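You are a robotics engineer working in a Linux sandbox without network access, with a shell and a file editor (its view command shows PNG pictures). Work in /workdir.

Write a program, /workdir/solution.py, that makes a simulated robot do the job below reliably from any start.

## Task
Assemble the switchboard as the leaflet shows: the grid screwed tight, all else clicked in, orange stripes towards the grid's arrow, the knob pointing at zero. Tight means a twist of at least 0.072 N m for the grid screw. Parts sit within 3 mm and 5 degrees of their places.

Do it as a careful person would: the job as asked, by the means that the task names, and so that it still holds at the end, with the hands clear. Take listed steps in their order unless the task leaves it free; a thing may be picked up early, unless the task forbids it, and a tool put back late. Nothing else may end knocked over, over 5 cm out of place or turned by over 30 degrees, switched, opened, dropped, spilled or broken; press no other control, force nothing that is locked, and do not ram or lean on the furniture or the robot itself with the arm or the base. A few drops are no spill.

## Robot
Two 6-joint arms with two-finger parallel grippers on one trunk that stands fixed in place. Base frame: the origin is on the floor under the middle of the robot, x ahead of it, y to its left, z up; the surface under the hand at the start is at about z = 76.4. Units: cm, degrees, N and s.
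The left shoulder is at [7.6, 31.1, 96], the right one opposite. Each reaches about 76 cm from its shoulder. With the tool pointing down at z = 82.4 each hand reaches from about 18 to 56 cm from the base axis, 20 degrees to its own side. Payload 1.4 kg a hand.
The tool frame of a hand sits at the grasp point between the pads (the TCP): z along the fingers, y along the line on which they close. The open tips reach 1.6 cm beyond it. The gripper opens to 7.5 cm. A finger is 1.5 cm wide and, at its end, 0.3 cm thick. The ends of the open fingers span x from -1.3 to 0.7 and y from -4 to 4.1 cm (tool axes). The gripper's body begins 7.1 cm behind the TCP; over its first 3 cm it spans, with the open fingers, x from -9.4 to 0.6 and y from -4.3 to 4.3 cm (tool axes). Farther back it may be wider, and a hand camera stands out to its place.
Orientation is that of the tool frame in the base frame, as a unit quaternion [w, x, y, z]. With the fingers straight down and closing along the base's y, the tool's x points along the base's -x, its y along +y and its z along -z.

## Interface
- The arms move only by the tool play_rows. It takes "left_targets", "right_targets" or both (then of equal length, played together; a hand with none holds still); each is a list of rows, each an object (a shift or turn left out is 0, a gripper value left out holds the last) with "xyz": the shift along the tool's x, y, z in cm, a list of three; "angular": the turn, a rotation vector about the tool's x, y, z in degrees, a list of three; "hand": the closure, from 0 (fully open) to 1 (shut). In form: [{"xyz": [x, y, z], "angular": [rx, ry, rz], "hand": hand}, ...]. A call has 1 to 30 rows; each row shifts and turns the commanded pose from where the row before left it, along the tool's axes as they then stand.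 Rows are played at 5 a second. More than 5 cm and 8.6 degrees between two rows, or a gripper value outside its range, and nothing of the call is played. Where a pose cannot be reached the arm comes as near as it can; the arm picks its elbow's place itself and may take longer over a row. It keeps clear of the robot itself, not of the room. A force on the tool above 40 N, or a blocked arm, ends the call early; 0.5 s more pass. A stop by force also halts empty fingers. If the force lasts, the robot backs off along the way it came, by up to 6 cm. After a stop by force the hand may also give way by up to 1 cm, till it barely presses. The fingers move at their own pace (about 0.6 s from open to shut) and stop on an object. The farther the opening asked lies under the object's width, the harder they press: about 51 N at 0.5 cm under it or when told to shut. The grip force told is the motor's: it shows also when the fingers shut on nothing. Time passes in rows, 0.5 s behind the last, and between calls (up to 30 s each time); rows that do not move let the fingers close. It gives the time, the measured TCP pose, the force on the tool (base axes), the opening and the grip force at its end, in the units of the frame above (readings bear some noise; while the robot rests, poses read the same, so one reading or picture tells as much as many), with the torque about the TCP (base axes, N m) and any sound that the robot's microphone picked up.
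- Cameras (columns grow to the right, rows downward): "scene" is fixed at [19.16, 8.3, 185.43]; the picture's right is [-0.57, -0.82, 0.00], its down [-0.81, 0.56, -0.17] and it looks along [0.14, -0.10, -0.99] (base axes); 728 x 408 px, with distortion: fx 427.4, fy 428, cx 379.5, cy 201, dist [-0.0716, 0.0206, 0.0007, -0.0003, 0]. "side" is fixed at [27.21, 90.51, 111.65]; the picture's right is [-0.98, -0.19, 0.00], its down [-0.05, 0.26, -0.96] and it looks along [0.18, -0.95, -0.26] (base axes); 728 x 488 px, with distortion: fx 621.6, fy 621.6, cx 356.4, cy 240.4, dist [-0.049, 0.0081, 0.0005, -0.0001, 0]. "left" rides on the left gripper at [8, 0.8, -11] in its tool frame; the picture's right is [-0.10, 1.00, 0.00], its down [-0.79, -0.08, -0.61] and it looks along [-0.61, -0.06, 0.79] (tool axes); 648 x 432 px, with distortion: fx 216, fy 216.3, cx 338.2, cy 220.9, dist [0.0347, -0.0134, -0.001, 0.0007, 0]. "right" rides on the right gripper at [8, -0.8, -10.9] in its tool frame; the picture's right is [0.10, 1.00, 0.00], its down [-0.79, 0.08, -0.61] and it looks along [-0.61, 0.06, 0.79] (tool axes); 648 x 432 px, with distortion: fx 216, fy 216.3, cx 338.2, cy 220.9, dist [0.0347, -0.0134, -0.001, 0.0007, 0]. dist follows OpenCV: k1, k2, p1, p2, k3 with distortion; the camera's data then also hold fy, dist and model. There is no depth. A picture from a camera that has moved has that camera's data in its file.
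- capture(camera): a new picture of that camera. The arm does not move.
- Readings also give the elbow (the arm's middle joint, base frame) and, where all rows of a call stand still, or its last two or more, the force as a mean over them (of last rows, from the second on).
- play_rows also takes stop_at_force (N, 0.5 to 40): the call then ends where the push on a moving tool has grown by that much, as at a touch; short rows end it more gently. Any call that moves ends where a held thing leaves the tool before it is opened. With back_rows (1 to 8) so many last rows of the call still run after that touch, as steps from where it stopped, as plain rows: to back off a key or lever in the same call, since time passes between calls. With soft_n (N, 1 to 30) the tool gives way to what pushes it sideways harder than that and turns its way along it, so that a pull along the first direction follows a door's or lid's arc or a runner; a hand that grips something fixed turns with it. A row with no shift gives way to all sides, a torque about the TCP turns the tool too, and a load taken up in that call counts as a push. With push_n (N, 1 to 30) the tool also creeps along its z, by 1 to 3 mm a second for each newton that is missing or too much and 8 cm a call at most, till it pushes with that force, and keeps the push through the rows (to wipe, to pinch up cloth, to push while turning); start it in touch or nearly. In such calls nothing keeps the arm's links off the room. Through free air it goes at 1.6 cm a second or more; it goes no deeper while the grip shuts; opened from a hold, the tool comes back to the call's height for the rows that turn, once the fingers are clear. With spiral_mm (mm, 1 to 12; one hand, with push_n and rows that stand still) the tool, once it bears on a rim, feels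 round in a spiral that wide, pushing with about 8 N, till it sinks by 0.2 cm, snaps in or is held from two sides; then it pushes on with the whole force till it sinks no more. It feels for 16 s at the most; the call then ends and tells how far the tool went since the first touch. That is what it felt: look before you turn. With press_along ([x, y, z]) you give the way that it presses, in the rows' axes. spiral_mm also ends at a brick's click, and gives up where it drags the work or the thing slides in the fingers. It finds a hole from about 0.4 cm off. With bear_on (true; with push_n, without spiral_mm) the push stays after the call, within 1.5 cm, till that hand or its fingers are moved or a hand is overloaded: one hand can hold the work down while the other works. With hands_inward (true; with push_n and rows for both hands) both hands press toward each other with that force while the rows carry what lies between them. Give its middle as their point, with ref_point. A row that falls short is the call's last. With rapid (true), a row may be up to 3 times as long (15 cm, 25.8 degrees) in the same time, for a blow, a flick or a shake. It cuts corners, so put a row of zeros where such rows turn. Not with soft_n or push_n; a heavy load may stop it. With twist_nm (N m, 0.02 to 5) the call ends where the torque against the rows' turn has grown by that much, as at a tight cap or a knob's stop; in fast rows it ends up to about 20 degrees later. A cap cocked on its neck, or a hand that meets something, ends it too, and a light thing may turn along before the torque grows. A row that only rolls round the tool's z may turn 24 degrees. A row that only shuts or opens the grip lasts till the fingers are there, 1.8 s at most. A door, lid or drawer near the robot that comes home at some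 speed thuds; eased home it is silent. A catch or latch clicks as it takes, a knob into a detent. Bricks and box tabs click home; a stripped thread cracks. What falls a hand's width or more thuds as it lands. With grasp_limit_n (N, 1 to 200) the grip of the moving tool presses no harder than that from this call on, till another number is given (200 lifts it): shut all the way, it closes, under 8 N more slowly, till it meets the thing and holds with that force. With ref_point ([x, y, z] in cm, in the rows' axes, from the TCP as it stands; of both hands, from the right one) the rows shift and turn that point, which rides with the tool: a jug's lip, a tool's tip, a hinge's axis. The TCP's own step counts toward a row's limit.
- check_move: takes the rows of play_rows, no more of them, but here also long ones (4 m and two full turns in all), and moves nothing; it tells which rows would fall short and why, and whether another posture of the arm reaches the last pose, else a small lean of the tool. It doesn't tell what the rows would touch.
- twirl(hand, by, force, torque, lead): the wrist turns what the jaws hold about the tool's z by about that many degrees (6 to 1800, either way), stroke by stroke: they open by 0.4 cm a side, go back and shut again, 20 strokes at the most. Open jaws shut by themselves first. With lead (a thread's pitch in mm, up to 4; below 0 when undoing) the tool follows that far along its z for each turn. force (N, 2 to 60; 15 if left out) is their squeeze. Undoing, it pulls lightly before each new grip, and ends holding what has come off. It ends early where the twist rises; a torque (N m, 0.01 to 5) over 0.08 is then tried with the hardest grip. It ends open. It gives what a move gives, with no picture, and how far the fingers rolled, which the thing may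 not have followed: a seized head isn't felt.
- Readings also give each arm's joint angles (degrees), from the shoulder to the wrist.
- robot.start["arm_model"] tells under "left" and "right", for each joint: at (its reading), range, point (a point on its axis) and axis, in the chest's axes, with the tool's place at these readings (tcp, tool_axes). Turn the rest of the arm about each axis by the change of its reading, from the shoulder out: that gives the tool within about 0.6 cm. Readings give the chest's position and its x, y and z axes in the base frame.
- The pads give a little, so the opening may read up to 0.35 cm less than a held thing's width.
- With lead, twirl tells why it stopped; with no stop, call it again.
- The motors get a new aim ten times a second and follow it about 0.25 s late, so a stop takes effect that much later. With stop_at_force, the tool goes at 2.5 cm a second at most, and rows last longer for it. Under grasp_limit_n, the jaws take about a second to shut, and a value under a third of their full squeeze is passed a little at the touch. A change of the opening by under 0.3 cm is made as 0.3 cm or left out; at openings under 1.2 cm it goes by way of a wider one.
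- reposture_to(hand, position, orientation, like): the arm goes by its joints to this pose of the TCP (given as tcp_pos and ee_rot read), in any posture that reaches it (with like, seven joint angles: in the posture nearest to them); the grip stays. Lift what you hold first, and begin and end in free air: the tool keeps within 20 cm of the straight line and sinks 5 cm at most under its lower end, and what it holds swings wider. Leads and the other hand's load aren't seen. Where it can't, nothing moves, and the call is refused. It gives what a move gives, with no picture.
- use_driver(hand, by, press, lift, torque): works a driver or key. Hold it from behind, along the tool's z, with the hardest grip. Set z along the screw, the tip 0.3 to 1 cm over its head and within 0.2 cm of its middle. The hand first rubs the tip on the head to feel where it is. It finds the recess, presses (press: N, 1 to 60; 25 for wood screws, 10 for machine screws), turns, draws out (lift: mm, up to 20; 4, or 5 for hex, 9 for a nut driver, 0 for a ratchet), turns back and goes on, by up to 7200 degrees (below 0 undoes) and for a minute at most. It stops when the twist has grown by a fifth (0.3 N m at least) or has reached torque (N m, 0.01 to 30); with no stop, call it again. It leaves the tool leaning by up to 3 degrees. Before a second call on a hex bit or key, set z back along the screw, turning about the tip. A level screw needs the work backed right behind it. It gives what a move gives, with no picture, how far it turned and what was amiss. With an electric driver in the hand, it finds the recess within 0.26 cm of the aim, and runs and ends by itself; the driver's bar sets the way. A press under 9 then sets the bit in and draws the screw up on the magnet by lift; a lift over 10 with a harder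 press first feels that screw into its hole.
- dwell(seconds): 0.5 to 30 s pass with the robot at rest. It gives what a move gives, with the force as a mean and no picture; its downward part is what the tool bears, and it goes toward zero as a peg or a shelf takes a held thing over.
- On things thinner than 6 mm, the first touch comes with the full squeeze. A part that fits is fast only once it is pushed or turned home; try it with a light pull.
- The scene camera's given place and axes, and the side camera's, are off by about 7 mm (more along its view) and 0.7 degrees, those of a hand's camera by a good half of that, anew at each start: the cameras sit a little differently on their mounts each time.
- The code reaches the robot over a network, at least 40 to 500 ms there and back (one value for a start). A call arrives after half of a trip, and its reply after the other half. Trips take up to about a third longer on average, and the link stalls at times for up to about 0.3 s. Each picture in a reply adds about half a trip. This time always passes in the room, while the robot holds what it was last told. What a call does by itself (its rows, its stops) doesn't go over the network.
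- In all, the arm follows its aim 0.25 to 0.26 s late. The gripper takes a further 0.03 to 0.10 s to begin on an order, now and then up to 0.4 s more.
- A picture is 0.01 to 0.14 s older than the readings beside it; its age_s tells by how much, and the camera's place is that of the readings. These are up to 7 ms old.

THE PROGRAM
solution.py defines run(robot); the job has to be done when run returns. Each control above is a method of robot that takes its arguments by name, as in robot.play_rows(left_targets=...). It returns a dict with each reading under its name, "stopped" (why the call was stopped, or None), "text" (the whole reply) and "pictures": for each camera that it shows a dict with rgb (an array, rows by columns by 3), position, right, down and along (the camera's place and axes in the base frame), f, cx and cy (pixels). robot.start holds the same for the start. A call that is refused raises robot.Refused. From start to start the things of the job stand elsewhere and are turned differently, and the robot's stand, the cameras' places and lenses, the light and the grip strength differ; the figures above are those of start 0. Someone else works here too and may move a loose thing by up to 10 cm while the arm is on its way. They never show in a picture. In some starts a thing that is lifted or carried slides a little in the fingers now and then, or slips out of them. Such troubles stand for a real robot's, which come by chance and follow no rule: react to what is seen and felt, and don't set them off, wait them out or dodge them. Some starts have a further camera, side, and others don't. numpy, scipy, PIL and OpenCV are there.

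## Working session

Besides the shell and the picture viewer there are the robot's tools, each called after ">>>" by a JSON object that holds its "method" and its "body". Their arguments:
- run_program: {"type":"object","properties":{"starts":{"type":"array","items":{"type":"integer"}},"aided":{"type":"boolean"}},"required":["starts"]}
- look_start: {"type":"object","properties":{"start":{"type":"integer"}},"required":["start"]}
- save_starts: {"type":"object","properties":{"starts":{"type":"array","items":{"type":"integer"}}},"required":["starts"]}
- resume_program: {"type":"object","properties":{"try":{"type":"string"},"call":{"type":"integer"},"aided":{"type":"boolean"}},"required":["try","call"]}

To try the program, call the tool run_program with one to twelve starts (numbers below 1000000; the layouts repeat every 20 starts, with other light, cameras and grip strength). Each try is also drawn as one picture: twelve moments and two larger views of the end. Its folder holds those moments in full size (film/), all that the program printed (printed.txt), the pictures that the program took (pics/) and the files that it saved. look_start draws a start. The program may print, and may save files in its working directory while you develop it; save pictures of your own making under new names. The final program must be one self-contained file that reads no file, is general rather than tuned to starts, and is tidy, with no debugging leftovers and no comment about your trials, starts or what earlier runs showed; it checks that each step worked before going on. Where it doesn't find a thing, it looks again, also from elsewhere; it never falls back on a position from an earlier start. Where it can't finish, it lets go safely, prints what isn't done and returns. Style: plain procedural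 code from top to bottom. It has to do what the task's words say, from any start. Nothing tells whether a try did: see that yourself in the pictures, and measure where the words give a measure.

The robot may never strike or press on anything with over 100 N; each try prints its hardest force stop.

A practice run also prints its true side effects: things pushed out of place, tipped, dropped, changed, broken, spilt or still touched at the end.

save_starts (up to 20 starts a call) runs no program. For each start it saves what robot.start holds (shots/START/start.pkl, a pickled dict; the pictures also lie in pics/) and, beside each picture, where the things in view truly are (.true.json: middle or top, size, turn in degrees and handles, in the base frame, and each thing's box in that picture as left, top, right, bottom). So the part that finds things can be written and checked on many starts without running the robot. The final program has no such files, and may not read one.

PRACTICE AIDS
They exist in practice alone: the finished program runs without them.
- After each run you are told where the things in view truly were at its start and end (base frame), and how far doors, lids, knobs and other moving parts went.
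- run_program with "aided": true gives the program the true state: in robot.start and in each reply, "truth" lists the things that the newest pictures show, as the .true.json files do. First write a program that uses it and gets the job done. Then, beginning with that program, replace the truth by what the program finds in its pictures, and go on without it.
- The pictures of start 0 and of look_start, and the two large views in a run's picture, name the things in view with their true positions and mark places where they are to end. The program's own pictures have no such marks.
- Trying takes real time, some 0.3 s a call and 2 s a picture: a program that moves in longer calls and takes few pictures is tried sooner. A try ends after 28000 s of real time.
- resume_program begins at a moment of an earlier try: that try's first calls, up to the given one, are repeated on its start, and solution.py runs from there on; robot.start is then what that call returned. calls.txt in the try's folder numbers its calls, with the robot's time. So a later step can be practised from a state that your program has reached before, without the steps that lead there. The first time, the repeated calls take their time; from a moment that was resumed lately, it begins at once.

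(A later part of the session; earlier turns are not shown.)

```bash
cd /workdir && cat src/i_look.py src/g_ways.py; cat dev/live.py; cat lg
```

```text
# ---------------------------------------------------------------- looking at things, and looking for them

LEVEL = np.array([1, 1, 0.1, 0.3, 0.3, 6])
LOOKALIKES = (("rocker", "indicator", "fuse"), ("socket", "regulator"))
OVERVIEW = ((0, 4), (-2, 27), (-12, -8), (-8, -28), (8, -18))


def things_of(*kinds):
    return [thing for thing in world.things if thing.kind in kinds]


def find_board(view):
    """The pose of the rectangle of the board's size that is the most wood-coloured against its surroundings."""
    x, y = np.meshgrid(np.arange(-5, 95, 0.5), np.arange(-75, 75, 0.5), indexing="ij")
    points = np.stack([x, y, np.full_like(x, BOARD_Z)], -1)
    colour = np.log(sample(view.rgb, project(view, points)) + 6)
    shown, yellow = in_picture(view, carry(inv(view.pose), points)), colour[..., 1] - colour[..., 2]
    yellow = shown * (np.clip(yellow - np.percentile(yellow[shown], 25), 0, 0.24) - 0.12)
    x_near, y_near = np.meshgrid(*[np.arange(-46, 46.1, 0.5)] * 2, indexing="ij")
    best = []
    for yaw in np.arange(-20, 20.1, 1.0):
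        along = np.stack([x_near, y_near], -1) @ turn((0, 0, yaw))[:2, :2]
        out = (np.abs(along) - SHAPES["board"].high[:2]).max(-1)
        mask = np.clip(-out, -0.5, 0.5) * np.where(out > -3, out < 2.5, 0.15)
        score = cv2.filter2D(yellow.astype(np.float32), -1, mask.astype(np.float32), borderType=cv2.BORDER_CONSTANT)
        best.append((score.max(), x.ravel()[score.argmax()], y.ravel()[score.argmax()], BOARD_Z, yaw))
    score, *place = max(best)
    return flat(*place) if score > 30 else None


def look(hand, *focus, ignore=()):
    """Take a picture and refine all poses by it. view.seen lists the things that showed where they should;
    those in focus may have slipped a little."""
    view, slack = take_view(hand), 1.0
    things = [thing for thing in scenery(ignore)[:-3] if thing.holder in (None, hand) and thing.kind not in ("driver", "screw")]
    for thing in things:
        if thing.host is None and thing.kind != "board":
            loosen(thing, 0.015 * LEVEL)
    memory, missed = remember(), []
    while True:
        for thing in focus:
            if thing in things and thing.holder is not None:
                loosen(thing, slack ** 1.2 * np.array([0.04, 0.01, 0.04, 0.2, 0.8, 0.2]))
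            elif thing in things:
                loosen(root_host(thing), slack * 0.1 * LEVEL)
        shown, share = fit_things(view, things)
        bad = [thing for thing, count, part in zip(things, shown, share) if count >= 8 and part < 0.38]
        if not bad:
            break
        restore(memory)
        if slack == 1 and set(bad) & set(focus):
            slack = 7.0
        else:
            things, missed = [thing for thing in things if thing not in bad], missed + bad
    view.seen, view.missed = [thing for thing, count in zip(things, shown) if count >= 8], missed
    view.shares = dict(zip(things, zip(shown, share)))
    return view


def look_at(point, distance, earlier=(), focus=(), ignore=(), hands=None):
    """Bring a camera to where it sees the point, unlike the earlier views if it can, and look."""
    lines, offers = [unit(point - view.pose[:3, 3]) for view in earlier], []
    for hand in hands or world.hands:
        cost, tool = viewpoint(hand, point, distance, lines)
        cost += 0.8 * hand.parked + norm(point - hand.shoulder[:3, 3]) / 12 + 5 * (hand.held is not None)
        offers.append((cost, hand, tool))
    _, hand, tool = min(offers, key=lambda offer: offer[0])
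    if tool is not None:
        travel(hand, tool, None if hand.held else FULL_OPENING)
    view = look(hand, *focus, ignore=ignore)
    balance(view)
    return view


def whole(thing):
    """A thing and all that sits in it, as one body."""
    parts = family(thing)
    shape = thing.shape if len(parts) == 1 else solid(*[
        piece(carry(inv(thing.pose) @ part.pose, each.corners), list(PAINTS)[each.paint])
        for part in parts for each in part.shape.pieces])
    return Record(kind=thing.kind, shape=shape, thing=thing)


def take_find(thing, offer):
    """Box and plate look the same either way round; they count as facing the way they did."""
    flip = thing.kind in ("box", "plate") and offer.pose[:3, 0] @ thing.pose[:3, 0] < 0
    put(thing, offer.pose @ flat(0, 0, 0, 180 * flip), 0.7 * pose_doubts(offer))


def find_in(views, things):
    """Search the pictures for those of the things that are lost, the large ones first."""
    evidences = [evidence(view, scenery(), stride=1 if things[0].kind == "screw" else 2) for view in views]
    for kinds in (["box"], ["grid"], ["plate"], ["driver"], sum(LOOKALIKES, ()), ["knob"], ["screw"]):
        wanted = [whole(thing) for thing in things if thing.lost and thing.kind in kinds]
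        if wanted:
            for body, offer in search(wanted, evidences, scenery(), seeds_of(wanted, evidences, len(wanted) + 7)):
                take_find(body.thing, offer)
                explain(evidences, offer)
    return not any(thing.lost and thing.kind != "driver" for thing in things)


def lose(thing):
    for part in family(thing):
        part.lost = True


def seek(things, near=None):
    """Look for things: round a point first, then all over the board, then from close by."""
    board, tiny = world.things[0], things[0].kind == "screw"
    for thing in things:
        lose(thing)
    tours = [([carry(board.pose, (*spot, 0)) for spot in OVERVIEW], 29)] * (not tiny)
    tours += [([carry(board.pose, (x, y, 0)) for y in ys], 20)
              for x, ys in ((14, (10, -6, -22)), (-2, (-30, -14, 2)), (-16, (2, -16, -34)), (6, (20, 34)), (-14, (34, 18)))]
    if near is not None:
        tours = [([near, near], 18 if tiny else 26)] * 2 + tours
    earlier = []
    for points, distance in tours:
        for point in points:
            earlier.append(look_at(point, distance, earlier if point is near else ()))
        if find_in(earlier[-len(points):], things):
            return True
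    return False


def inspect(thing):
    """Look at a loose thing closely from two sides and settle how it lies. Tells whether it is there."""
    views, middle, body = [], middle_of(thing), whole(thing)
    for _ in range(2):
        views.append(look_at(middle, 14 + body.shape.radius, views, ignore=family(thing)))
    others, stride = scenery(family(thing)), 1 + (body.shape.radius > 6)
    evidences = [evidence(view, others, window_round(view, middle, body.shape.radius + 2.5), stride) for view in views]
    rivals = [Record(kind=kind, shape=SHAPES[kind]) for kinds in LOOKALIKES if thing.kind in kinds for kind in kinds]
    offers = offers_at(middle, rivals or [body], evidences, others)
    best = max((offer for offer in offers if offer.kind == thing.kind), key=worth, default=None)
    if best is None or best.share < 0.45 or best.total < 0.93 * max(offer.total for offer in offers):
        return False
    take_find(thing, best)
    return True


def sight(hand, part):
    """Look from where the hand is and refine the poses; tells whether the part shows about where it was thought."""
    view = look(hand, part)
    if part.kind != "screw":
        return part in view.seen
    balance(view)
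    if part.holder is None:
        found = refit_screw(part, view, np.eye(4), (0.15, 0.15, 0.04, 1.5, 1.5, 6))
    else:
        found = refit_screw(part, view, tool_of(hand), (0.08, 0.02, 0.08, 1, 6, 2))
    if found.share > 0.5:
        part.pose, part.grip = found.pose, inv(tool_of(hand)) @ found.pose
    return found.share > 0.5


def get_ready():
    """Find the board and the box, and learn from pictures of them how each arm and camera is off."""
    for hand in world.hands:
        park(hand)
    frame = find_board(make_view(world.robot.capture(camera="scene")["pictures"]["scene"]))
    for hand in world.hands:
        if frame is None:
            travel(hand, pointing((42, 0.3 * hand.shoulder[1, 3], 112), 0, -15), FULL_OPENING)
            frame = find_board(take_view(hand))
    if frame is None:
        return False
    add_thing("board", frame, (1.3, 1.3, 0.01, 0.03, 0.03, 1.2))
    for kind in ("box", "grid", "plate", "driver", "knob", "screw", "screw") + 3 * ("rocker",) + sum(LOOKALIKES, ()):
        add_thing(kind, frame, np.zeros(6)).lost = True
    box, point = world.things[1], carry(frame, (-5, 0, 0))
    for hand in sorted(world.hands, key=lambda hand: norm(hand.shoulder[:3, 3] - point)):
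        views = []
        for distance in (25, 22, 24, 20, 26, 23):
            travel(hand, viewpoint(hand, point, distance, [unit(point - view.pose[:3, 3]) for view in views])[1], FULL_OPENING)
            if not hand.calibrated:
                hand.calibrated = calibrate_camera(hand)
            views.append(take_view(hand))
            balance(views[-1])
            if box.lost and find_in(views[-1:], [box]):
                put(box, box.pose, (2.5, 2.5, 0.02, 0.05, 0.05, 4))
                fit_things(views[-1], [box])
            views[-1] = look(hand)
            if sum(box in view.seen and world.things[0] in view.seen for view in views) >= 3 and hand.calibrated:
                break
    return not box.lost


# ---------------------------------------------------------------- finding free ways for a hand

def lattice(*axes):
    return np.array(list(itertools.product(*axes)), float)


def along_edges(pieces, spacing):
    points = [np.linspace(a, b, 2 + int(norm(b - a) / spacing)) for part in pieces for a, b in part.edges]
    return np.unique(np.vstack(points).round(2), axis=0)


FINGER_POINTS = np.vstack([along_edges(FINGERS[0].pieces[:1], 0.7), along_edges(FINGERS[0].pieces[1:], 2.0)])
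PALM_POINTS = np.vstack([lattice(np.linspace(-9.6, 1, 7), np.linspace(-5, 5, 7), [-6.2]),
                         lattice((-9.6, -4.3, 1), (-5, 0, 5), [-10]), lattice((-8, -1), (-3.5, 3.5), (-14, -19))])
CAMERA_POINTS = lattice((-1.6, 0, 1.6), (-1.6, 0, 1.6), (0.2, -3.2))
HEADROOM = Record(shape=SHAPES["table"], pose=flat(0, 0, BOARD_Z + 4.7))


def obstacles(*but):
    return scenery(but + tuple(hand.held for hand in world.hands))


def gaps(points, bodies, most=4.0):
    """Each point's distance from the nearest body, up to a limit."""
    result = np.full(len(points), most)
    low, high = points.min(0) - most, points.max(0) + most
    for body in bodies:
        shape, middle = body.shape, middle_of(body)
        if norm(middle - np.clip(middle, low, high)) > shape.radius:
            continue
        local = (points - body.pose[:3, 3]) @ body.pose[:3, :3]
        near = np.flatnonzero(np.maximum(shape.low - local, local - shape.high).max(1) < result)
        if len(near):
            heights = shape.planes[:, :3] @ local[near].T.astype(np.float32) + shape.planes[:, 3:]
            result[near] = np.minimum(result[near], np.maximum.reduceat(heights, shape.first).min(0))
    return result


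def hand_points(hand, opening):
    """Points all over the hand, and the berth that each wants: it grows away from the fingertips."""
    finger = FINGER_POINTS + (0, opening / 2, 0)
    points = np.vstack([finger, finger * (1, -1, 1), PALM_POINTS, carry(hand.mount, CAMERA_POINTS)])
    return points, 0.055 * norm(points[:, [0, 2]] - (0, 1.6), axis=1) - 0.03


def clearance(hand, tools, opening, bodies, load=None, most=1.5):
    """For each tool pose, the least gap between the hand with its load and the bodies, less the berth."""
    points, berth = hand_points(hand, opening)
    if load is not None:
        carried = carry(load.grip, along_edges(load.shape.pieces, 2.5)[::1 + len(load.shape.pieces) // 4])
        points, berth = np.vstack([points, carried]), np.r_[berth, np.zeros(len(carried))]
    placed = points @ np.swapaxes(tools[:, :3, :3], 1, 2) + tools[:, None, :3, 3]
    return (gaps(placed.reshape(-1, 3), bodies, most).reshape(len(tools), -1) - berth).min(1)


def lifted_joints(hand, tool, height):
    """The joints with the tool about that much higher; it moves in or out where the arm cannot go straight up."""
    inward = unit((hand.shoulder[:3, 3] - tool[:3, 3]) * (1, 1, 0))
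    shifts = [height * (share * UP + back * inward) for share in (1, 0.7, 0.4, 0) for back in (0, 0.3, 0.6, -0.3)]
    joints = joints_for(hand, poses(tool[:3, 3] + shifts, tool[:3, :3]))
    return joints[np.argmax(joint_room(joints) > min(1, joint_room(joints[-1]) - 0.1))]


def sweep(hand, start, end):
    """Joints along the even way from one posture to another, spaced so that each step makes one row."""
    fine = np.linspace(start, end, 80)
    tools = arm_pose(fine)
    cosine = (np.einsum("nij,nij->n", tools[1:, :3, :3], tools[:-1, :3, :3]) - 1) / 2
    rows = np.r_[0, np.cumsum(np.maximum(norm(np.diff(tools[:, :3, 3], axis=0), axis=1) / 4.4,
                                         np.degrees(np.arccos(np.clip(cosine, -1, 1))) / 8.2) + 1e-9)]
    return start + np.outer(np.interp(np.linspace(0, rows[-1], int(rows[-1]) + 2), rows, np.linspace(0, 1, 80)), end - start)


def route(hand, goal, opening):
    """Rows that rise as far as needed, cross over and come down at the goal. Long ways pass over everything."""
    ends, bodies = (tool_of(hand), goal), obstacles()
    bodies += [HEADROOM] * int(norm(ends[0][:2, 3] - goal[:2, 3]) > 10)
    width = hand.width if opening is None else max(opening, hand.width)

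    def room(joints):
        return clearance(hand, true_pose(hand, np.array(joints)), width, bodies, hand.held, 4.0)

    steps = [[lifted_joints(hand, end, height) for height in (0, 1.5, 3, 5, 7, 10, 14)] for end in ends]
    steps = [joints[np.argmax(np.minimum(room(joints), 1.2)):] for joints in steps]
    for extra in range(5):
        way = sweep(hand, *(joints[min(extra, len(joints) - 1)] for joints in steps))
        from_ends = np.minimum(np.arange(len(way)), np.arange(len(way))[::-1])
        if (room(way) > np.minimum(1.1 + 0.5 * from_ends, 2.4)).all():
            break
    rise = between(ends[0], true_pose(hand, way[0]), 2.5) if norm(way[0] - hand.joints) > 0.5 else []
    fall = between(true_pose(hand, way[-1]), goal, 2.0)
    rows = rows_through(hand, np.vstack([joints_for(hand, rise + [true_pose(hand, way[0])])[:-1], way[1:],
                                         joints_for(hand, fall)]))
    if opening is not None:
        rows[min(len(rise), len(rows) - 1)]["hand"] = closure(opening)
    return rows


def travel(hand, goal, opening=None):
    """Take the hand to a pose, with the other one out of the way; tells whether it got there with its load."""
    if hand.parked:
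        hand.parked = False
        for other in world.hands:
            if other is not hand and not other.parked:
                park(other)
    for _ in range(3):
        done = play(hand, route(hand, goal, opening))
        if let_fall(hand):
            return False
        if done and norm(tool_of(hand)[:3, 3] - goal[:3, 3]) < 1.5:
            return True
    return False


def let_fall(hand):
    """Tells whether the hand has just lost its load, which then counts as lost below the hand."""
    part = hand.held
    if part is None or hand.width > 0.5 * hand.held_width:
        return False
    set_holder(part, None)
    part.pose, part.lost = shifted(part.pose, (BOARD_Z + 1 - middle_of(part)[2]) * UP), True
    return True


def park(hand):
    """Out of the other hand's way, and out of the scene camera's."""
    side = np.sign(hand.shoulder[1, 3])
    hand.parked = False
    travel(hand, pointing((26, 37 * side, 99), 15 * side, 10))
    hand.parked = True


def viewpoint(hand, point, distance, earlier=()):
    """A tool pose from which the camera sees the point past the fingers: steeply, unlike the earlier sight lines,
    and not far from where the hand is. Returns its cost and the pose."""
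    yaw, pitch, lean, ahead, scale = lattice(range(-180, 180, 20), range(-30, 60, 12), (-20, 0, 20), (0, 14, 28), (1, 1.25)).T
    axes, mount = pointing((0, 0, 0), yaw, pitch, lean)[:, :3, :3], mount_of(hand)
    rays = np.einsum("nij,nj->ni", axes, turns(1, -ahead)[:, :, 2])
    eyes = point - distance * scale[:, None] * rays
    tools = poses(eyes - axes @ mount[:3, 3], axes)
    joints = joints_for(hand, tools)
    cost = ((np.degrees(np.arccos(np.clip(-rays[:, 2], -1, 1))) / 28) ** 2 + 3 * (scale - 1) + (ahead == 0) * 0.2
            + np.abs(joints - hand.joints).max(1) / 110 + np.where(joint_room(joints) > 4, 0, np.inf))
    for line in earlier:
        cost += 2.5 * np.maximum(1 - np.degrees(np.arccos(np.clip(rays @ line, -1, 1))) / 38, 0)
    order, bodies = np.argsort(cost)[:np.isfinite(cost).sum()], obstacles()
    for first in range(0, min(len(order), 600), 30):
        some = order[first:first + 30]
        for index in some[clearance(hand, tools[some], FULL_OPENING, bodies, hand.held, 3.0) > 1.3]:
            depth, which, _, _ = cast(bodies, eyes[index], rays[index][None])
            if depth[0] > distance * scale[index] - 0.6 or norm(middle_of(bodies[which[0]]) - point) < 1.5:
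                return cost[index], tools[index]
    return np.inf, None
# development harness: runs src/*.py with logging, saved pictures and saved states
import os,sys,time,pickle,functools,traceback,glob,copyreg
os.environ.setdefault('OPENBLAS_NUM_THREADS','1')
import env
from env import *
np.set_printoptions(suppress=True,linewidth=200,precision=2)
env.Thing.__module__='env'
L=Record(depth=0,calls=0,pics=0,truth=[],t=0,cpu=time.process_time(),last='')
def out(*a): print(f"{L.t:5.0f} c{L.calls:<4d}"+'  '*L.depth,*a)
class Spy:
    def __init__(s,r): s.r=r; s.start=r.start; s.Refused=r.Refused
    def __getattr__(s,k):
        f=getattr(s.r,k)
        def g(**kw):
            o=f(**kw); L.calls+=1; L.t=o.get('time',L.t)
            if 'truth' in o: L.truth=o['truth']
            if k=='capture': L.pics+=1; L.pic=o['pictures'][kw['camera']]
            extra=[l for l in o['text'].split('\n') if l and not l.startswith(('time:','left_','right_','chest','left joints','right joints'))]
            if extra and k!='capture': out('said:',' | '.join(extra).replace('; the commanded pose is now the measured one','')[:230])
            return o
        return g
def nm(t): return t.kind if hasattr(t,'kind') else str(t)
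def where(t): return f"{t.kind}{middle_of(t).round(1).tolist()} yaw {yaw_of(t.pose):.0f} tilt {angle_between(t.pose[:3,2],UP):.0f}"+(' LOST' if t.lost else '')
def truth_of(t):
    B=[b for b in truth_bodies(L.truth) if b.kind=='box']; T=[x for x in L.truth if NAMES.get(x['name'])==t.kind]
    if not B or not T or world.things[1].lost: return ''
    M=world.things[1].pose@inv(B[0].pose); c=min(T,key=lambda x:norm(carry(M,x['centre'])-middle_of(t)))
    return f" TRUE d{carry(M,c['centre'])-middle_of(t)} yaw {wrap(c['yaw']+90+yaw_of(M)):.0f} tilt {c['tilt']}"
def save(name):
    d={k:v for k,v in world.__dict__.items() if k not in('robot','reply')}
    pickle.dump(dict(world=d,calls=L.calls,pics=L.pics),open(name+'.state','wb')); out('== state',name)
def wrapf(name,before=None,after=None,nest=True):
    f=getattr(env,name)
    def g(*a,**k):
        if before: before(*a,**k)
        L.depth+=nest
        try: r=f(*a,**k)
        finally: L.depth-=nest
        if after: after(r,*a,**k)
        return r
    setattr(env,name,g)
def dump_view(v):
    ok,jpg=cv2.imencode('.png',np.asarray(L.pic['rgb'])[...,::-1])
    pickle.dump(dict(png=jpg,pic={k:x for k,x in L.pic.items() if k!='rgb'},pose=v.pose,hand=v.hand.name,tool=tool_of(v.hand),width=v.hand.width,joints=[h.joints for h in world.hands],
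        things=[(t.kind,t.pose,t.lost) for t in world.things],truth=L.truth),open(f'p{L.pics:03d}.pk','wb'))
def a_look(v,hand,*focus,ignore=()):
    dump_view(v)
    out(f'. p{L.pics}',hand.name[0],' '.join(f'{t.kind[:3]}:{n}/{s:.1f}' for t,(n,s) in v.shares.items() if t in focus or (n>=8 and s<.55) or t.kind=='box'),*(['MISSED',*map(nm,v.missed)] if v.missed else []))
def a_plan(p,part,*a):
    if p is None: return out('plan NONE')
    out('plan',p.hand.name,'HOME' if p.home else 'stage',f'cost {p.cost:.1f} tilt {angle_between((part.pose@p.grip)[:3,2],-UP):.0f} hold {angle_between(p.hold[:3,2],-UP):.0f} w{p.width:.1f} open {p.opening:.1f} pad',carry(p.hold,p.centre)[[0,2]],'away',p.away,*([] if p.home else ['rest',p.rest[:3,3],round(angle_between(p.rest[:3,2],UP))]))
def hook():
    wrapf('look',after=a_look,nest=False)
    wrapf('calibrate_camera',after=lambda r,h:out('calibrate',h.name,r),nest=False)
    wrapf('get_ready',after=lambda r:(out('ready',r,where(world.things[0]),where(world.things[1]),*[f'{h.error[:6]} {h.error[6:12]}' for h in world.hands]),save('ready')))
    wrapf('seek',before=lambda t,near=None:out('seek',*map(nm,t)),after=lambda r,t,near=None:(out('seek ->',r),[out('  ',where(x),truth_of(x)) for x in t]))
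    wrapf('inspect',after=lambda r,t:out('inspect',r,where(t),truth_of(t)))
    wrapf('plan_move',after=a_plan)
    wrapf('take',after=lambda r,t,p:out('take',r,'w',p.hand.width,'g',p.hand.squeeze,*(['slip',twist_between(p.hold,t.grip,p.centre),truth_of(t)] if t.holder else [])))
    wrapf('set_down',after=lambda r,t,*a:out('set_down',where(t)))
    wrapf('line_up',after=lambda r,t,p:out('line_up',r,'off',twist_between(seat_of(t)@p.spin,t.pose),truth_of(t)))
    wrapf('press',after=lambda r,h,f,*a,**k:out('press',f,*k,r,'F',h.force,'w',h.width,*(['h %.2f'%env.height_over_seat(h.held,Record(hand=h))] if h.held else [])),nest=False)
    wrapf('put_home',after=lambda r,t,p:out('put_home',r,'off',twist_between(seat_of(t),t.pose),truth_of(t)))
    wrapf('refit_screw',after=lambda r,s,*a:out('refit %.2f cov %.0f'%(r.share,r.covered),twist_between(s.pose,r.pose,(0,0,1.4))),nest=False)
    wrapf('fit_part',before=lambda t:(save('%02d%s'%(L.calls,t.kind)),out('FIT',t.kind)),after=lambda r,t:out('FIT',t.kind,'->',r,'cpu %.0f'%time.process_time()))
    wrapf('tighten',before=lambda t:(save('%02dtighten'%L.calls),out('TIGHTEN')),after=lambda r,t:out('TIGHTEN ->',r,where(world.things[1]),truth_of(t)))
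    wrapf('best_stroke',after=lambda r,p:out('stroke',*([r[1].name,*r[2:]] if r else ['NONE'])))
    wrapf('travel',after=lambda r,h,*a:r or out('travel FAILED',h.name),nest=False)
def start(robot,state=None):
    sys.stdout=open('log.txt','w',buffering=1); hook(); spy=Spy(robot)
    if state:
        d=pickle.load(open(state,'rb')); world.__dict__.update(d['world']); world.robot=spy; L.calls,L.pics=d['calls'],d['pics']
        for t in world.things: t.shape=SHAPES[t.kind]
        note(robot.start if 'left_tcp_pos' in robot.start else spy.dwell(seconds=.5))
    return spy
def guarded(f,*a):
    try: f(*a)
    except Exception: traceback.print_exc(file=sys.stdout); sys.__stdout__.write('CRASH\n')
    out('END cpu %.0f pics %d'%(time.process_time(),L.pics))
def full(robot): guarded(env.run,start(robot))
#!/bin/bash
# show a run's log compactly: lg RUN [start] ; env V=1 shows looks
f=$(ls -d /workdir/runs/$1*start${2:-*}/log.txt | head -1)
if [ -n "$V" ]; then cat $f; else grep -v -E ' \. p[0-9]+ [lr]( [a-z]{3}:[0-9]+/(0\.[6-9]|1\.0))* ?$' $f; fi | sed -E 's/ +/ /g; s/\[ /[/g; s/ \]/]/g' | cut -c1-${W:-220}
```

```bash
cd /workdir && cat src/j_plan.py; cat src/b_models.py | sed -n 1,105p
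```

```text
# ---------------------------------------------------------------- choosing how to take a part and where to put it

# A pinch: the yaw of the hand about the part, the point between the pads, the width there, a cost,
# and whether the part can go home held like this.
PINCHES = dict(
    grid=[(90, (0, y, 0.9), 1.3, abs(y) / 7, True) for y in (-3.5, 0, 3.5)]
    + [(0, (x, 0, 0.26), 2.8, 1.5, True) for x in (-3.7, 3.7)],
    plate=[(90, (0, y, 2.2), 1.4, abs(y) / 7, True) for y in (-4, 0, 4)]
    + [(0, (x, y, 1.4), 3.2, 2, False) for x in (-4, 4) for y in (-8.15, 8.15)],
    knob=[(0, (0, 0, 0.85), 2.7, 0, True)],
    screw=[(0, (0, 0, 1.4), 0.8, 0, True), (0, (0, 0, 0.45), 0.35, 1, False)],
    **{kind: [(90, (0, 0, 2.05), 4.6, 0, True), (0, (0, 0, 2.05), 2 * SHAPES[kind].high[1], 0.7, False)]
       for kind in sum(LOOKALIKES, ())})

# Where on the pads that point may lie (the tool's x and z), and a cost.
CONTACTS = ((0.1, 1.08, 0), (-0.3, 1.08, 0.05), (0.15, 1.35, 0.2), (0.4, 1.22, 0.15), (-0.6, 0.98, 0.15),
            (0.52, 1.42, 0.5), (-0.33, 1.4, 0.5))
ROUND, EITHER_WAY = ("screw", "knob"), ("screw", "fuse", "indicator")
STAGING_COST, BENCH = 2.5, np.array([40.0, 0.0, 0.0])


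def grips_of(kind):
    """All tool poses in a part's frame, but for turns that leave the part's shape as it is."""
    return [Record(tool=pointing(centre, yaw, pitch) @ flat(-x, 0, -z), centre=np.array(centre, float), yaw=yaw,
                   width=width, cost=cost + more, final=final and abs(pitch) < 55)
            for yaw, centre, width, cost, final in PINCHES[kind] for pitch in range(-180, 180, 4 if kind == "screw" else 6)
            for x, z, more in CONTACTS]


def ease(hand, tools, floor, height_at, least_room=3):
    """A cost for each tool pose; it is infinite where the arm cannot get there or the hand plainly meets something."""
    points, berth = hand_points(hand, 1.5)
    outer, bulk = ConvexHull(points).vertices, np.vstack([PALM_POINTS[::3], carry(hand.mount, CAMERA_POINTS)])
    cost, some = np.full(tools.shape[:-2], np.inf), tools[..., 2, 2] < -0.5
    lowest = (tools[some][:, 2] @ np.c_[points[outer], np.ones(len(outer))].T - berth[outer]).min(1)
    some[some] = lowest > np.broadcast_to(floor, cost.shape)[some]
    tools = tools[some]
    room, tilt = joint_room(joints_for(hand, tools)), np.degrees(np.arccos(np.clip(-tools[:, 2, 2], -1, 1)))
    placed = bulk @ np.swapaxes(tools[:, :3, :3], 1, 2) + tools[:, None, :3, 3]
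    fits = (room > least_room) & (placed[..., 2] > height_at(placed) + 0.6).all(1)
    cost[some] = np.where(fits, 6 / (np.abs(room) + 3) + 0.35 * (tilt / 45) ** 2, np.inf)
    return cost


def seat_costs(hand, part, tools, grips, height_at):
    """For each turn of the part and each grip: the cost of putting it home. A steep tool and camera are best."""
    cost = ease(hand, tools, BOARD_Z + 2, height_at, 4) + [0 if grip.final else np.inf for grip in grips]
    sight = -tools[..., 2, :3] @ unit((0, 0, 1.2) - hand.mount[:3, 3])
    tilt, slant = (np.degrees(np.arccos(np.clip(cosine, -1, 1))) for cosine in (-tools[..., 2, 2], sight))
    cost += (np.maximum(tilt - 20, 0) / 16) ** 2 + 0.6 * (slant / 45) ** 2
    widths = np.broadcast_to([grip.width for grip in grips], cost.shape)
    for width in np.unique(widths[np.isfinite(cost)]):
        for opening in (width - 0.2, loose_opening(width)):
            some = np.isfinite(cost) & (widths == width)
            if some.any():
                cost[some] += np.where(clearance(hand, tools[some], opening, obstacles(part)) > 0.03, 0, np.inf)
    return cost


def loose_opening(width):
    return max(width + 0.55, 1.6)


def free_places(part, seat, height_at):
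    """A few level places with room round them, handy for both arms, where the part can be set down: x, y, z, cost."""
    radius = norm(part.shape.high[:2])
    places = lattice(np.arange(20 + radius, 58, 1.5), np.arange(-42, 43, 1.5))
    level, reaches = height_at(places), np.arange(0, radius + 12, 0.7)
    rises = height_at(places[:, None, None] + np.array([circle(0, 0, reach, 24) for reach in reaches])) - level[:, None, None]
    uneven, crowded = (np.abs(rises) > 0.1).mean(2), (rises > 1.2).mean(2)
    cost = (6 * uneven[:, reaches < radius + 3.5].mean(1) + 4 * crowded.mean(1) + 0.8 * (level < BOARD_Z - 0.1)
            + norm(places - seat[:2, 3], axis=1) / 40 + (np.maximum(norm(places - (6, 0), axis=1) - 30, 0) / 25) ** 2
            + (places[:, 1] / 35) ** 2 + np.maximum(28 - places[:, 0], 0) / 4)
    cost[uneven[:, reaches < radius + 1.3].any(1) | (level > BOARD_Z + 0.1)] = np.inf
    chosen = []
    while len(chosen) < 8 and np.isfinite(cost.min()):
        chosen.append(np.r_[places[cost.argmin()], level[cost.argmin()], cost.min()])
        cost[norm(places - chosen[-1][:2], axis=1) < 8] = np.inf
    return np.reshape(chosen, (-1, 4))


def stages_of(part, places, yaw):
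    """Ways to set the part down when the hand has this yaw about it: the poses in which it is let go, slightly
    tipped perhaps, and those in which it comes to rest."""
    shape, axis = part.shape, turn((0, 0, yaw))[:, 1]
    rests = (78, -78) if part.kind == "screw" else (0,) if shape.radius > 6 else (0, 90, -90, 180)
    tips = (0, 20, -20, 42, -42) if part.kind == "screw" else (0,) if shape.radius > 6 else (0, 8, -8, 16, -16)
    place, heading, rest = lattice(range(len(places)), range(0, 360, 24), rests).T
    place = places[place.astype(int)]

    def frames(angles):
        axes = turns(2, heading) @ Rotation.from_rotvec(np.outer(np.radians(angles), axis)).as_matrix()
        lowest = (axes[:, 2] @ (shape.corners - shape.middle).T).min(1)
        return poses(place[:, :3] - np.outer(lowest, UP) - axes @ shape.middle, axes)

    return Record(rest=frames(rest), release=np.array([frames(rest + tip * np.sign(rest + 0.1)) for tip in tips]),
                  floor=place[:, 2], cost=0.4 * place[:, 3] + np.abs(tips)[:, None] / max(max(tips), 1))


def onward_costs(stages, grips, seats, seat, height_at):
    """For each turn of the part: what it would cost to get it home from each stage, or a guess where it can't be."""
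    useful = np.flatnonzero(np.isfinite(seats).any((0, 1)))
    tilt = np.degrees(np.arccos(np.clip(stages.rest[:, 2, 2], -1, 1)))
    best = np.tile(9 + tilt / 22 + norm(stages.rest[:, :2, 3] - seat[:2, 3], axis=1) / 12, (seats.shape[1], 1))
    for (index, hand), half in itertools.product(enumerate(world.hands), (0, 1)) if len(useful) else ():
        tools = stages.rest[:, None] @ (flat(0, 0, 0, 180 * half) @ np.array([grips[g].tool for g in useful]))
        picks = ease(hand, tools, stages.floor[:, None] + 0.03, height_at, 6) + [grips[g].cost for g in useful]
        turned = np.roll(seats[index], half * seats.shape[1] // 2, axis=0)[:, useful]
        best = np.minimum(best, (picks + turned[:, None]).min(2))
    return best


def way_out(hand, tool, opening, bodies, ways):
    """The first of the shifts by which the open hand can come to the tool pose and leave it."""
    for way in ways:
        tools = poses(tool[:3, 3] + np.vstack([np.outer((0, 0.15, 0.4, 0.7, 1), way), way + UP]), tool[:3, :3])
        if (joint_room(joints_for(hand, tools[:-1])) > 1).all() and (clearance(hand, tools, opening, bodies) > 0.03).all():
            return way
    return None


def approach_of(hand, part, tool, width):
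    """The opening with which to come to the part, and the shift that leads away from it; None if there is no room."""
    others, back = obstacles(part), -tool[:3, 2]
    sideways, corners = unit(np.cross(tool[:3, 1], UP)), carry(part.pose, part.shape.corners)
    sideways *= np.sign(sideways[0])
    ways = [3.5 * UP, 3.5 * back, 2 * UP + 2 * unit(back * (1, 1, 0)), 4 * sideways + 1.5 * UP, 5.5 * sideways + 0.1 * UP]
    least = min(0.9, gaps(corners, [SHELF]).min() - 0.12)
    ways = [way for way in ways if min(gaps(corners + shift, [SHELF]).min() for shift in (way / 3, way, way + 3 * UP)) > least]
    if clearance(hand, tool[None], width, others)[0] > 0.03:
        for opening in np.minimum(width + np.array([1.6, 0.9, 2.6]), FULL_OPENING):
            way = way_out(hand, tool, opening, others + [part], ways)
            if way is not None:
                return opening, way
    return None


def best_stage(plan, part, stages, spin, turned, height_at):
    """Adds to the plan where to set the part down, should it not go home at once; returns the cost from there on."""
    plan.release = None
    if stages is not None:
        tools = stages.release @ inv(plan.hold @ turned)
        costs = STAGING_COST + stages.cost + stages.onward[spin] + ease(plan.hand, tools, stages.floor + 0.03, height_at)
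        for at in zip(*np.unravel_index(np.argsort(costs, axis=None)[:6], costs.shape)):
            if costs[at] < np.inf and way_out(plan.hand, tools[at], plan.width + 1.2, obstacles(part), [3.5 * UP]) is not None:
                plan.release, plan.rest = tools[at], stages.rest[at[1]] @ inv(turned)
                plan.floor = stages.floor[at[1]]
                return costs[at]
    return np.inf


def plan_move(part, seat, unease=0.0):
    """The best way to move the part: home if that goes well, else to a place where it lies better.

    Unease adds chance to the costs, so that what has failed is not simply done again."""
    grips, spins = grips_of(part.kind), np.arange(0, 360, 15 if part.kind in ROUND else 180)
    turned = poses(np.zeros(3), turns(2, spins))
    held = np.array([grip.tool for grip in grips])
    heights, wide_heights = relief(obstacles(part), BENCH, 60, 0.6), relief(obstacles(part), BENCH, 60, 1.0, 5)
    seats = np.array([seat_costs(hand, part, (seat @ turned)[:, None] @ held, grips, heights) for hand in world.hands])
    seat_spin = np.indices(seats.shape)[1]
    if part.kind in EITHER_WAY:
        seat_spin[:], seats[:] = seats.argmin(1)[:, None], seats.min(1)[:, None]
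    places = free_places(part, seat, heights)
    stages = {yaw: stages_of(part, places, yaw) for yaw in {grip.yaw for grip in grips} if len(places)}
    for each in stages.values():
        each.onward = onward_costs(each, grips, seats, seat, wide_heights)
    least = STAGING_COST + min((each.onward.min() + each.cost.min() for each in stages.values()), default=np.inf)

    # A lying screw that is out of reach for a square pinch is fetched askew; the fingers turn it as they close.
    askew = range(-110, 115, 5) if part.kind == "screw" and abs(part.pose[2, 2]) < 0.96 else (0,)
    random, offers = np.random.default_rng(int(100 * unease)), []
    floor = min(carry(part.pose, part.shape.corners)[:, 2].min(), BOARD_Z) - 0.9 * (part.kind != "screw")
    for (index, hand), skew in itertools.product(enumerate(world.hands), askew):
        pivot = carry(part.pose, grips[0].centre)
        frames = nudged(part.pose, np.r_[0, 0, 0, 0, 0, skew], pivot) @ turned
        level = np.argsort(np.abs(frames[:, 2, 1]))[:2 if skew else None]
        tools = frames[level, None] @ held
        picks = (ease(hand, tools, floor, heights, 1.5) + [grip.cost for grip in grips] + np.sqrt(abs(skew)) / 2 + 0.2 * hand.parked
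                 + 4 * np.abs(tools[..., 2, 1]) + unease * random.random((len(level), len(grips) // len(CONTACTS))).repeat(len(CONTACTS), 1))
        direct = seats[index, level] + (np.inf if skew else 0)
        offers += [(picks[s, g] + min(direct[s, g], least), picks[s, g], direct[s, g], index, level[s], g, tools[s, g])
                   for s, g in np.argwhere(np.isfinite(picks))]
    best = Record(cost=np.inf)
    for bound, pick, direct, index, s, g, tool in sorted(offers, key=lambda offer: offer[0])[:4000]:
        if bound > best.cost - 0.1:
            break
        hand, grip = world.hands[index], grips[g]
        plan = Record(hand=hand, grip=inv(part.pose) @ tool, hold=inv(turned[s] @ grip.tool), width=grip.width,
                      centre=carry(turned[s], grip.centre), spin=flat(0, 0, 0, spins[seat_spin[index, s, g]] - spins[s]))
        staged = best_stage(plan, part, stages.get(grip.yaw), s, turned[s], wide_heights)
        plan.cost, plan.home = pick + min(direct, staged), direct <= staged
        approach = approach_of(hand, part, tool, grip.width) if plan.cost < best.cost else None
        if approach is not None:
            best, (plan.opening, plan.away) = plan, approach
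    return best if np.isfinite(best.cost) else None


# ---------------------------------------------------------------- the kit
# Each part's frame has its origin in the middle of its underside, x towards the arrow and z up.

TABLE_Z, BOARD_Z = 76.4, 77.3
D = dict(bx=7.75, by=9.35, bz=3.6, bw=0.35, bf=0.3, bl=0.6, blz=3.1, py=7.8, pr=0.65, pz=3.1, pz0=1.6, ph=0.26,
         gx=7.3, gy=8.9, gt=0.52, hx=0.65, hy=5.0, hz=1.28, r0=1.86, r1=5.94, sy=6.4, dv=0.1, pitch=2.6, gh=0.335, gpy=7.8, a0=6.38, a1=7.15, ay=0.75,
         mbx=2.0, mby=0.12, mbz=1.4, mz=2.7, mx=2.3, my=1.24, mwy=2.55,
         plx=8.15, ply=9.75, pt=1.75, pr0=1.58, pr1=6.25, pwy=6.55, phx=0.7, phy=5.95, pth=0.4, pz2=2.62,
         rx=2.0, ry=1.05, rz1=3.27, rz0=2.73, ox0=1.2, ox1=1.8, oy=0.75, ot=0.05,
         ix=1.2, iy=0.8, iz=3.1, fx=1.6, fy=0.7, fz=3.2, s0=1.05, s0r=0.37, s1x=-0.88, s1y=0.98, s1r=0.26,
         shr=0.3, shz=3.6, sx0=1.68, sx1=2.15, sy0=0.7, sy1=2.22, kr=1.35, kz=1.4, k0=0.2, k1=1.16, kw=0.11,
         cr=0.4, cz=1.2, cs=0.17, ct=1.6, st0=12.3, st1=14.75, sty0=-11.0, sty1=-3.0, stz=0.55, bdx=17, bdy=38)


def box_shape():
    w, X, Y, Z = D['bw'], D['bx'], D['by'], D['bz']
    pieces = [slab(7.5, 9.1, 0, D['bf'], "white")]
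    for s in (-1, 1):
        pieces += [rounded_bar(-X, X, Y, s, Y - w, w, 0, Z, "white"),
                   block(s * (X - w), s * X, w - Y, Y - w, 0, Z, "white"),
                   block(s * (X - w - D['bl']), s * (X - w), w - Y, Y - w, 0, D['blz'], "white"),
                   disc(0, s * D['py'], D['pr'], D['pz0'], D['pz'], "brass"), disc(0, s * D['py'], D['ph'], D['pz'], D['pz'] + 0.01, "hole")]
    return solid(*pieces)


def grid_shape():
    t, r0, r1, sy, py, h, X, Y = D['gt'], D['r0'], D['r1'], D['sy'], D['gpy'], D['gh'], D['gx'], D['gy']
    pieces = [slab(r0, sy, 0, t, "black"), slab(D['hx'], D['hy'], t, D['hz'], "black"),
              prism([(D['a0'], D['ay']), (D['a0'], -D['ay']), (D['a1'], 0)], t, t + 0.02, "white")]
    for s in (-1, 1):
        pieces += [rounded_bar(-X, X, Y, s, py + h, 0.4, 0, t, "black"),
                   block(s * r1, s * X, -sy, sy, 0, t, "black"),
                   block(-X, X, s * sy, s * (py - h), 0, t, "black"),
                   block(h, X, s * (py - h), s * (py + h), 0, t, "black"),
                   block(-X, -h, s * (py - h), s * (py + h), 0, t, "black")]
    for row, y in ((1, -1.5), (1, -0.5), (1, 0.5), (1, 1.5), (-1, -0.5), (-1, 0.5)):
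        pieces.append(block(row * r0, row * r1, y * D['pitch'] - D['dv'], y * D['pitch'] + D['dv'], 0, t, "black"))
    return solid(*pieces)


def plate_shape():
    t, r0, r1, wy, X, Y = D['pt'], D['pr0'], D['pr1'], D['pwy'], D['plx'], D['ply']
    u = t - D['pth']
    pieces = [slab(r0, wy, u, t, "gold"), slab(D['phx'], D['phy'], t, D['pz2'], "gold")]
    for s in (-1, 1):
        pieces += [rounded_bar(-X, X, Y, s, 9.0, 0.7, 0, t, "gold"),
                   block(s * 7.8, s * X, -9, 9, 0, t, "gold"),
                   block(s * r1, s * 7.8, -wy, wy, u, t, "gold"), block(-7.8, 7.8, s * wy, s * 9, u, t, "gold")]
    return solid(*pieces)


def module_shape(half_y, paint, *details):
    return solid(slab(D['mbx'], half_y - D['mby'], 0, D['mbz'], "slate"), slab(D['mx'], half_y, D['mbz'], D['mz'], paint), *details)


def make_shapes():
    z = D['mz']
    top = lambda x: D['rz0'] + (D['rz1'] - D['rz0']) * (x + D['rx']) / (2 * D['rx'])
    return dict(
        table=solid(block(-60, 150, -150, 150, -5, 0, "cloth")),
        board=solid(slab(D['bdx'], D['bdy'], -0.9, 0, "wood"), block(D['st0'], D['st1'], D['sty0'], D['sty1'], 0, D['stz'], "wood"),
                    *[block(2, 14, y - 0.4, y + 0.4, 0, 0.8, "wood") for y in (16.5, 32.5)]),
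        box=box_shape(), grid=grid_shape(), plate=plate_shape(),
        rocker=module_shape(D['my'], "white", piece([(x, y, h) for y in (-D['ry'], D['ry']) for x in (-D['rx'], D['rx']) for h in (z - 0.2, top(x))], "white"),
                            piece([(x, y, top(x) + d) for y in (-D['oy'], D['oy']) for x in (D['ox0'], D['ox1']) for d in (0, D['ot'])], "orange")),
        indicator=module_shape(D['my'], "white", slab(D['ix'], D['iy'], z, D['iz'], "red")),
        fuse=module_shape(D['my'], "black", slab(D['fx'], D['fy'], z, D['fz'], "black")),
        socket=module_shape(D['mwy'], "white", disc(D['s0'], 0, D['s0r'], z, z + 0.01, "hole"), *[disc(D['s1x'], s * D['s1y'], D['s1r'], z, z + 0.01, "hole") for s in (-1, 1)]),
        regulator=module_shape(D['mwy'], "grey", disc(0, 0, D['shr'], z, D['shz'], "grey"), *[block(D['sx0'], D['sx1'], s * D['sy0'], s * D['sy1'], z, z + 0.03, "orange") for s in (-1, 1)]),
        knob=solid(disc(0, 0, D['kr'], 0, D['kz'], "black", 24), block(D['k0'], D['k1'], -D['kw'], D['kw'], D['kz'], D['kz'] + 0.02, "white")),
        driver=solid(*[piece([(x, y, 1.55 + z) for y, radius in ends for x, z in circle(0, 0, radius, 10)], paint)
                       for paint, *ends in (("yellow", (10.1, 1.2), (8.4, 1.6)), ("black", (8.4, 1.6), (4.8, 1.6), (2.3, 1.2)),
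                                            ("yellow", (2.3, 1.2), (0.1, 1.1)), ("steel", (0.1, 0.26), (-9.8, 0.26)))]),
        screw=solid(disc(0, 0, D['cr'], D['cz'], D['ct'], "steel"), disc(0, 0, D['cs'], 0, D['cz'], "steel")),
    )


SHAPES = make_shapes()
STRIP_HOLES = np.array([(13.5, -4.8, 0), (13.5, -9.2, 0)])

# From the board: the leaflet that leans behind it, the floor before the table, and the clutter to either side.
SURROUNDINGS = solid(piece([(x, y, z) for x, z in ((19.45, -0.9), (32, 26), (45, -0.9)) for y in (-21.2, 21.2)], "paper"),
                     piece([(x, y, z) for x, z in ((21.5, -0.9), (34, 26), (45, -0.9)) for y in (-25, 25)], "other"),
                     block(-200, -27.8, -200, 200, -2, -0.89, "other"), block(32, 200, -200, 200, -2, -0.89, "other"),
                     *[block(-28, 45, s * y, s * 200, -0.9, z, "other") for s in (-1, 1) for y, z in ((47, 5), (60, 17))])


# ---------------------------------------------------------------- the hand, in the tool's frame

FINGER_OUTLINE = np.array([(-3.6, 0, -2.78), (-2.88, 0, -1.6), (-1.74, 0, 0.17), (-1.05, 0, 0.94), (-0.44, 0, 1.61),
                           (0.58, 0.01, 1.62), (0.79, 0.19, 1.36), (0.81, 0.66, -1.4), (0.85, 1.87, -4.35)])


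def finger_shape(side):
    tip = [(0.75, 0, 1.62), (0.75, 0.18, 1.5), (-0.44, 0, 1.62), (-0.44, 0.18, 1.5), (-1.74, 0, 0.17)]
    waist = [(0.82, 0, -1.4), (0.82, 0.66, -1.4), (-2.75, 0, -1.4), (-2.75, 0.66, -1.4)]
    heel = [(0.9, 0, -6.3), (0.9, 2.75, -6.3), (-5.8, 0, -6.3), (-5.8, 2.75, -6.3)]
    return solid(*[piece(np.multiply(points, (1, side, 1)), "black") for points in (tip + waist, waist + heel)])


FINGERS = [finger_shape(1), finger_shape(-1)]
PALM = solid(block(-9.6, 1.0, -5.0, 5.0, -9.5, -6.0, "black"), disc(-4.4, 0, 3.1, -20, -9.5, "black"))
LINK = solid(disc(0, 0, 6.0, -5, 30, "other", 8))
```

```bash
cd /workdir && ls runs/017_start3 | head -80 | tr '\n' ' '; ./lg 017 | tail -32; cat dev/env.py | head -60
```

```text
50grid.state calls.txt film film.png found.state log.txt p006.pk p008.pk p010.pk p015.pk p017.pk p019.pk p020.pk p021.pk p022.pk p023.pk p024.pk p025.pk p026.pk p027.pk p028.pk p029.pk p030.pk p031.pk p032.pk p033.pk p034.pk p035.pk p036.pk p037.pk p038.pk p039.pk p040.pk p041.pk p042.pk p043.pk p044.pk p045.pk p046.pk p047.pk p048.pk p049.pk p050.pk p051.pk p052.pk p053.pk p054.pk pics printed.txt ready.state solution.py  101 c50 seek -> True
 101 c50 screw[72.0, 45.5, 76.7] yaw 18 tilt 79 TRUE d[-14.45 -47.71 1.41] yaw 0 tilt 0
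 101 c50 screw[72.8, 45.3, 76.7] yaw -170 tilt 79 TRUE d[-15.16 -47.56 1.4] yaw 0 tilt 0
 101 c50 == state found
 101 c50 == state 50grid
 101 c50 FIT grid
 115 c53 . p27 l box:0/0.0
 118 c55 inspect True grid[52.0, 26.9, 78.8] yaw 0 tilt 0 TRUE d[0.03 0.06 -0.1] yaw 0 tilt 0
 118 c55 plan left HOME cost 0.8 tilt 6 hold 6 w1.3 open 3.9 pad [0.1 1.08] away [0. 0. 3.5]
 134 c67 take False w 3.9 g 0.0
 138 c71 inspect True grid[52.0, 26.9, 78.8] yaw 0 tilt 0 TRUE d[0.02 -0.03 -0.11] yaw 0 tilt 0
 138 c71 plan left HOME cost 1.1 tilt 12 hold 12 w1.3 open 3.9 pad [0.1 1.08] away [0. 0. 3.5]
 153 c82 take False w 3.9 g 0.1
 157 c86 inspect True grid[52.1, 26.9, 78.8] yaw 0 tilt 0 TRUE d[0.01 -0.05 -0.11] yaw 0 tilt 0
 157 c86 plan left HOME cost 1.3 tilt 6 hold 6 w1.3 open 3.9 pad [0.1 1.08] away [0. 0. 3.5]
 162 c89 . p37 l box:0/0.0 gri:336/0.8
 165 c92 . p38 l box:0/0.0 gri:316/0.8
 174 c98 take False w 3.88 g 0.0
 178 c102 inspect True grid[52.2, 26.9, 78.8] yaw 1 tilt 0 TRUE d[0.03 -0.07 -0.12] yaw 0 tilt 0
 178 c102 plan left HOME cost 0.8 tilt 12 hold 12 w1.3 open 3.9 pad [0.1 1.08] away [0. 0. 3.5]
 193 c113 take False w 3.91 g 0.0
 197 c117 inspect True grid[52.1, 26.9, 78.8] yaw 1 tilt 0 TRUE d[-0.02 -0.07 -0.12] yaw 0 tilt 0
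 197 c117 plan left HOME cost 1.0 tilt 6 hold 6 w1.3 open 3.9 pad [0.1 1.08] away [0. 0. 3.5]
 213 c129 take False w 3.9 g 0.0
 218 c133 inspect True grid[52.1, 26.9, 78.8] yaw 0 tilt 0 TRUE d[-0.06 -0.04 -0.09] yaw 0 tilt 0
 218 c133 plan left HOME cost 1.3 tilt 6 hold 6 w1.3 open 3.9 pad [0.1 1.08] away [0. 0. 3.5]
 236 c146 take False w 3.9 g 0.1
 240 c150 inspect True grid[52.3, 26.9, 78.8] yaw 0 tilt 0 TRUE d[0.06 -0.06 -0.13] yaw 0 tilt 0
 240 c150 plan left HOME cost 1.5 tilt 0 hold 0 w1.3 open 3.9 pad [0.1 1.08] away [0. 0. 3.5]
 256 c162 take False w 3.9 g 0.1
 256 c162 FIT grid -> False cpu 54
 256 c162 END cpu 54 pics 54
import os
os.environ.setdefault('OPENBLAS_NUM_THREADS','1')
import glob as _g
for _f in sorted(_g.glob('/workdir/src/*.py')): exec(compile(open(_f).read(),_f,'exec'))
import pickle, json, time, sys, glob
def quat(q): return Rotation.from_quat([q[1],q[2],q[3],q[0]]).as_matrix()
def draw(view,bodies,others=(),s=2,fit=True,gamma=0.75):
    im=(255*(np.clip(view.rgb[...,::-1],0,255)/255)**gamma).astype('u1'); im=cv2.resize(im,None,fx=s,fy=s,interpolation=cv2.INTER_CUBIC)
    m=edge_points(view,list(bodies),list(others),2.5)
    if len(m.body):
        l,sp,ac=place_marks(view,list(bodies),m)
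        st,pk,ex=edge_responses(view,sp,ac,m.step,2)
        ok=((np.abs(ex)<0.9)&pk&(st>0.35)).any(1)
        for p,o in zip(sp,ok):
            cv2.circle(im,tuple(int(v) for v in ((p+0.5)*s-0.5)*16),int(10 if s<4 else 16),(0,255,0) if o else (255,0,255),-1,cv2.LINE_AA,4)
    return im
def tile(ims,cols,out='/workdir/v/t.png'):
    H=max(i.shape[0] for i in ims);W=max(i.shape[1] for i in ims)
    ims=[np.pad(i,((0,H-i.shape[0]),(0,W-i.shape[1]),(0,0))) for i in ims]
    while len(ims)%cols: ims.append(np.zeros_like(ims[0]))
    cv2.imwrite(out,np.vstack([np.hstack(ims[i:i+cols]) for i in range(0,len(ims),cols)]))
def label(im,t):
    im=np.ascontiguousarray(im); cv2.putText(im,t,(4,16),0,0.5,(0,0,0),3,cv2.LINE_AA); cv2.putText(im,t,(4,16),0,0.5,(0,255,255),1,cv2.LINE_AA); return im
NAMES={'surface box':'box','module grid':'grid','grid screw':'screw','rocker switch module':'rocker','red indicator module':'indicator','black fuse module':'fuse','three-pin module':'socket','fan regulator module':'regulator','regulator knob':'knob','face plate':'plate','switchboard kit board':'board'}
def truth_bodies(truth):
    out=[]
    for t in truth:
        k=NAMES.get(t['name'])
        if not k: continue
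        sh=SHAPES[k]; c=np.array(t['centre'],float)
        if k=='board': out.append(Record(kind=k,shape=sh,pose=flat(c[0],c[1],BOARD_Z,t['yaw']+90),tilt=0)); continue
        R=turn((0,0,t['yaw']+90))
        if t['tilt']>5: R=R@turn((t['tilt'],0,0))
        out.append(Record(kind=k,shape=sh,pose=pose(c-R@sh.middle,R),tilt=t['tilt']))
    return out
def start_truth(s):
    th={}
    for f in glob.glob(f'/workdir/shots/{s%20}/pics/*.true.json')+glob.glob(f'/workdir/shots/{s%20+20}/pics/*.true.json'):
        for t in json.load(open(f))['things']: 
            if not any(o['name']==t['name'] and norm(np.subtract(o.get('centre',0),t.get('centre',0)))<.6 for o in th.values()): th[len(th)]=t
    T=list(th.values()); names=[t['name'] for t in T]
    if 'switchboard kit board' not in names:
        b=T[names.index('surface box')]; a=np.radians(b['yaw']+90); T.append(dict(name='switchboard kit board',centre=[b['centre'][0]+5.5*np.cos(a),b['centre'][1]+5.5*np.sin(a),77.2],yaw=b['yaw'],tilt=0))
    return T
```

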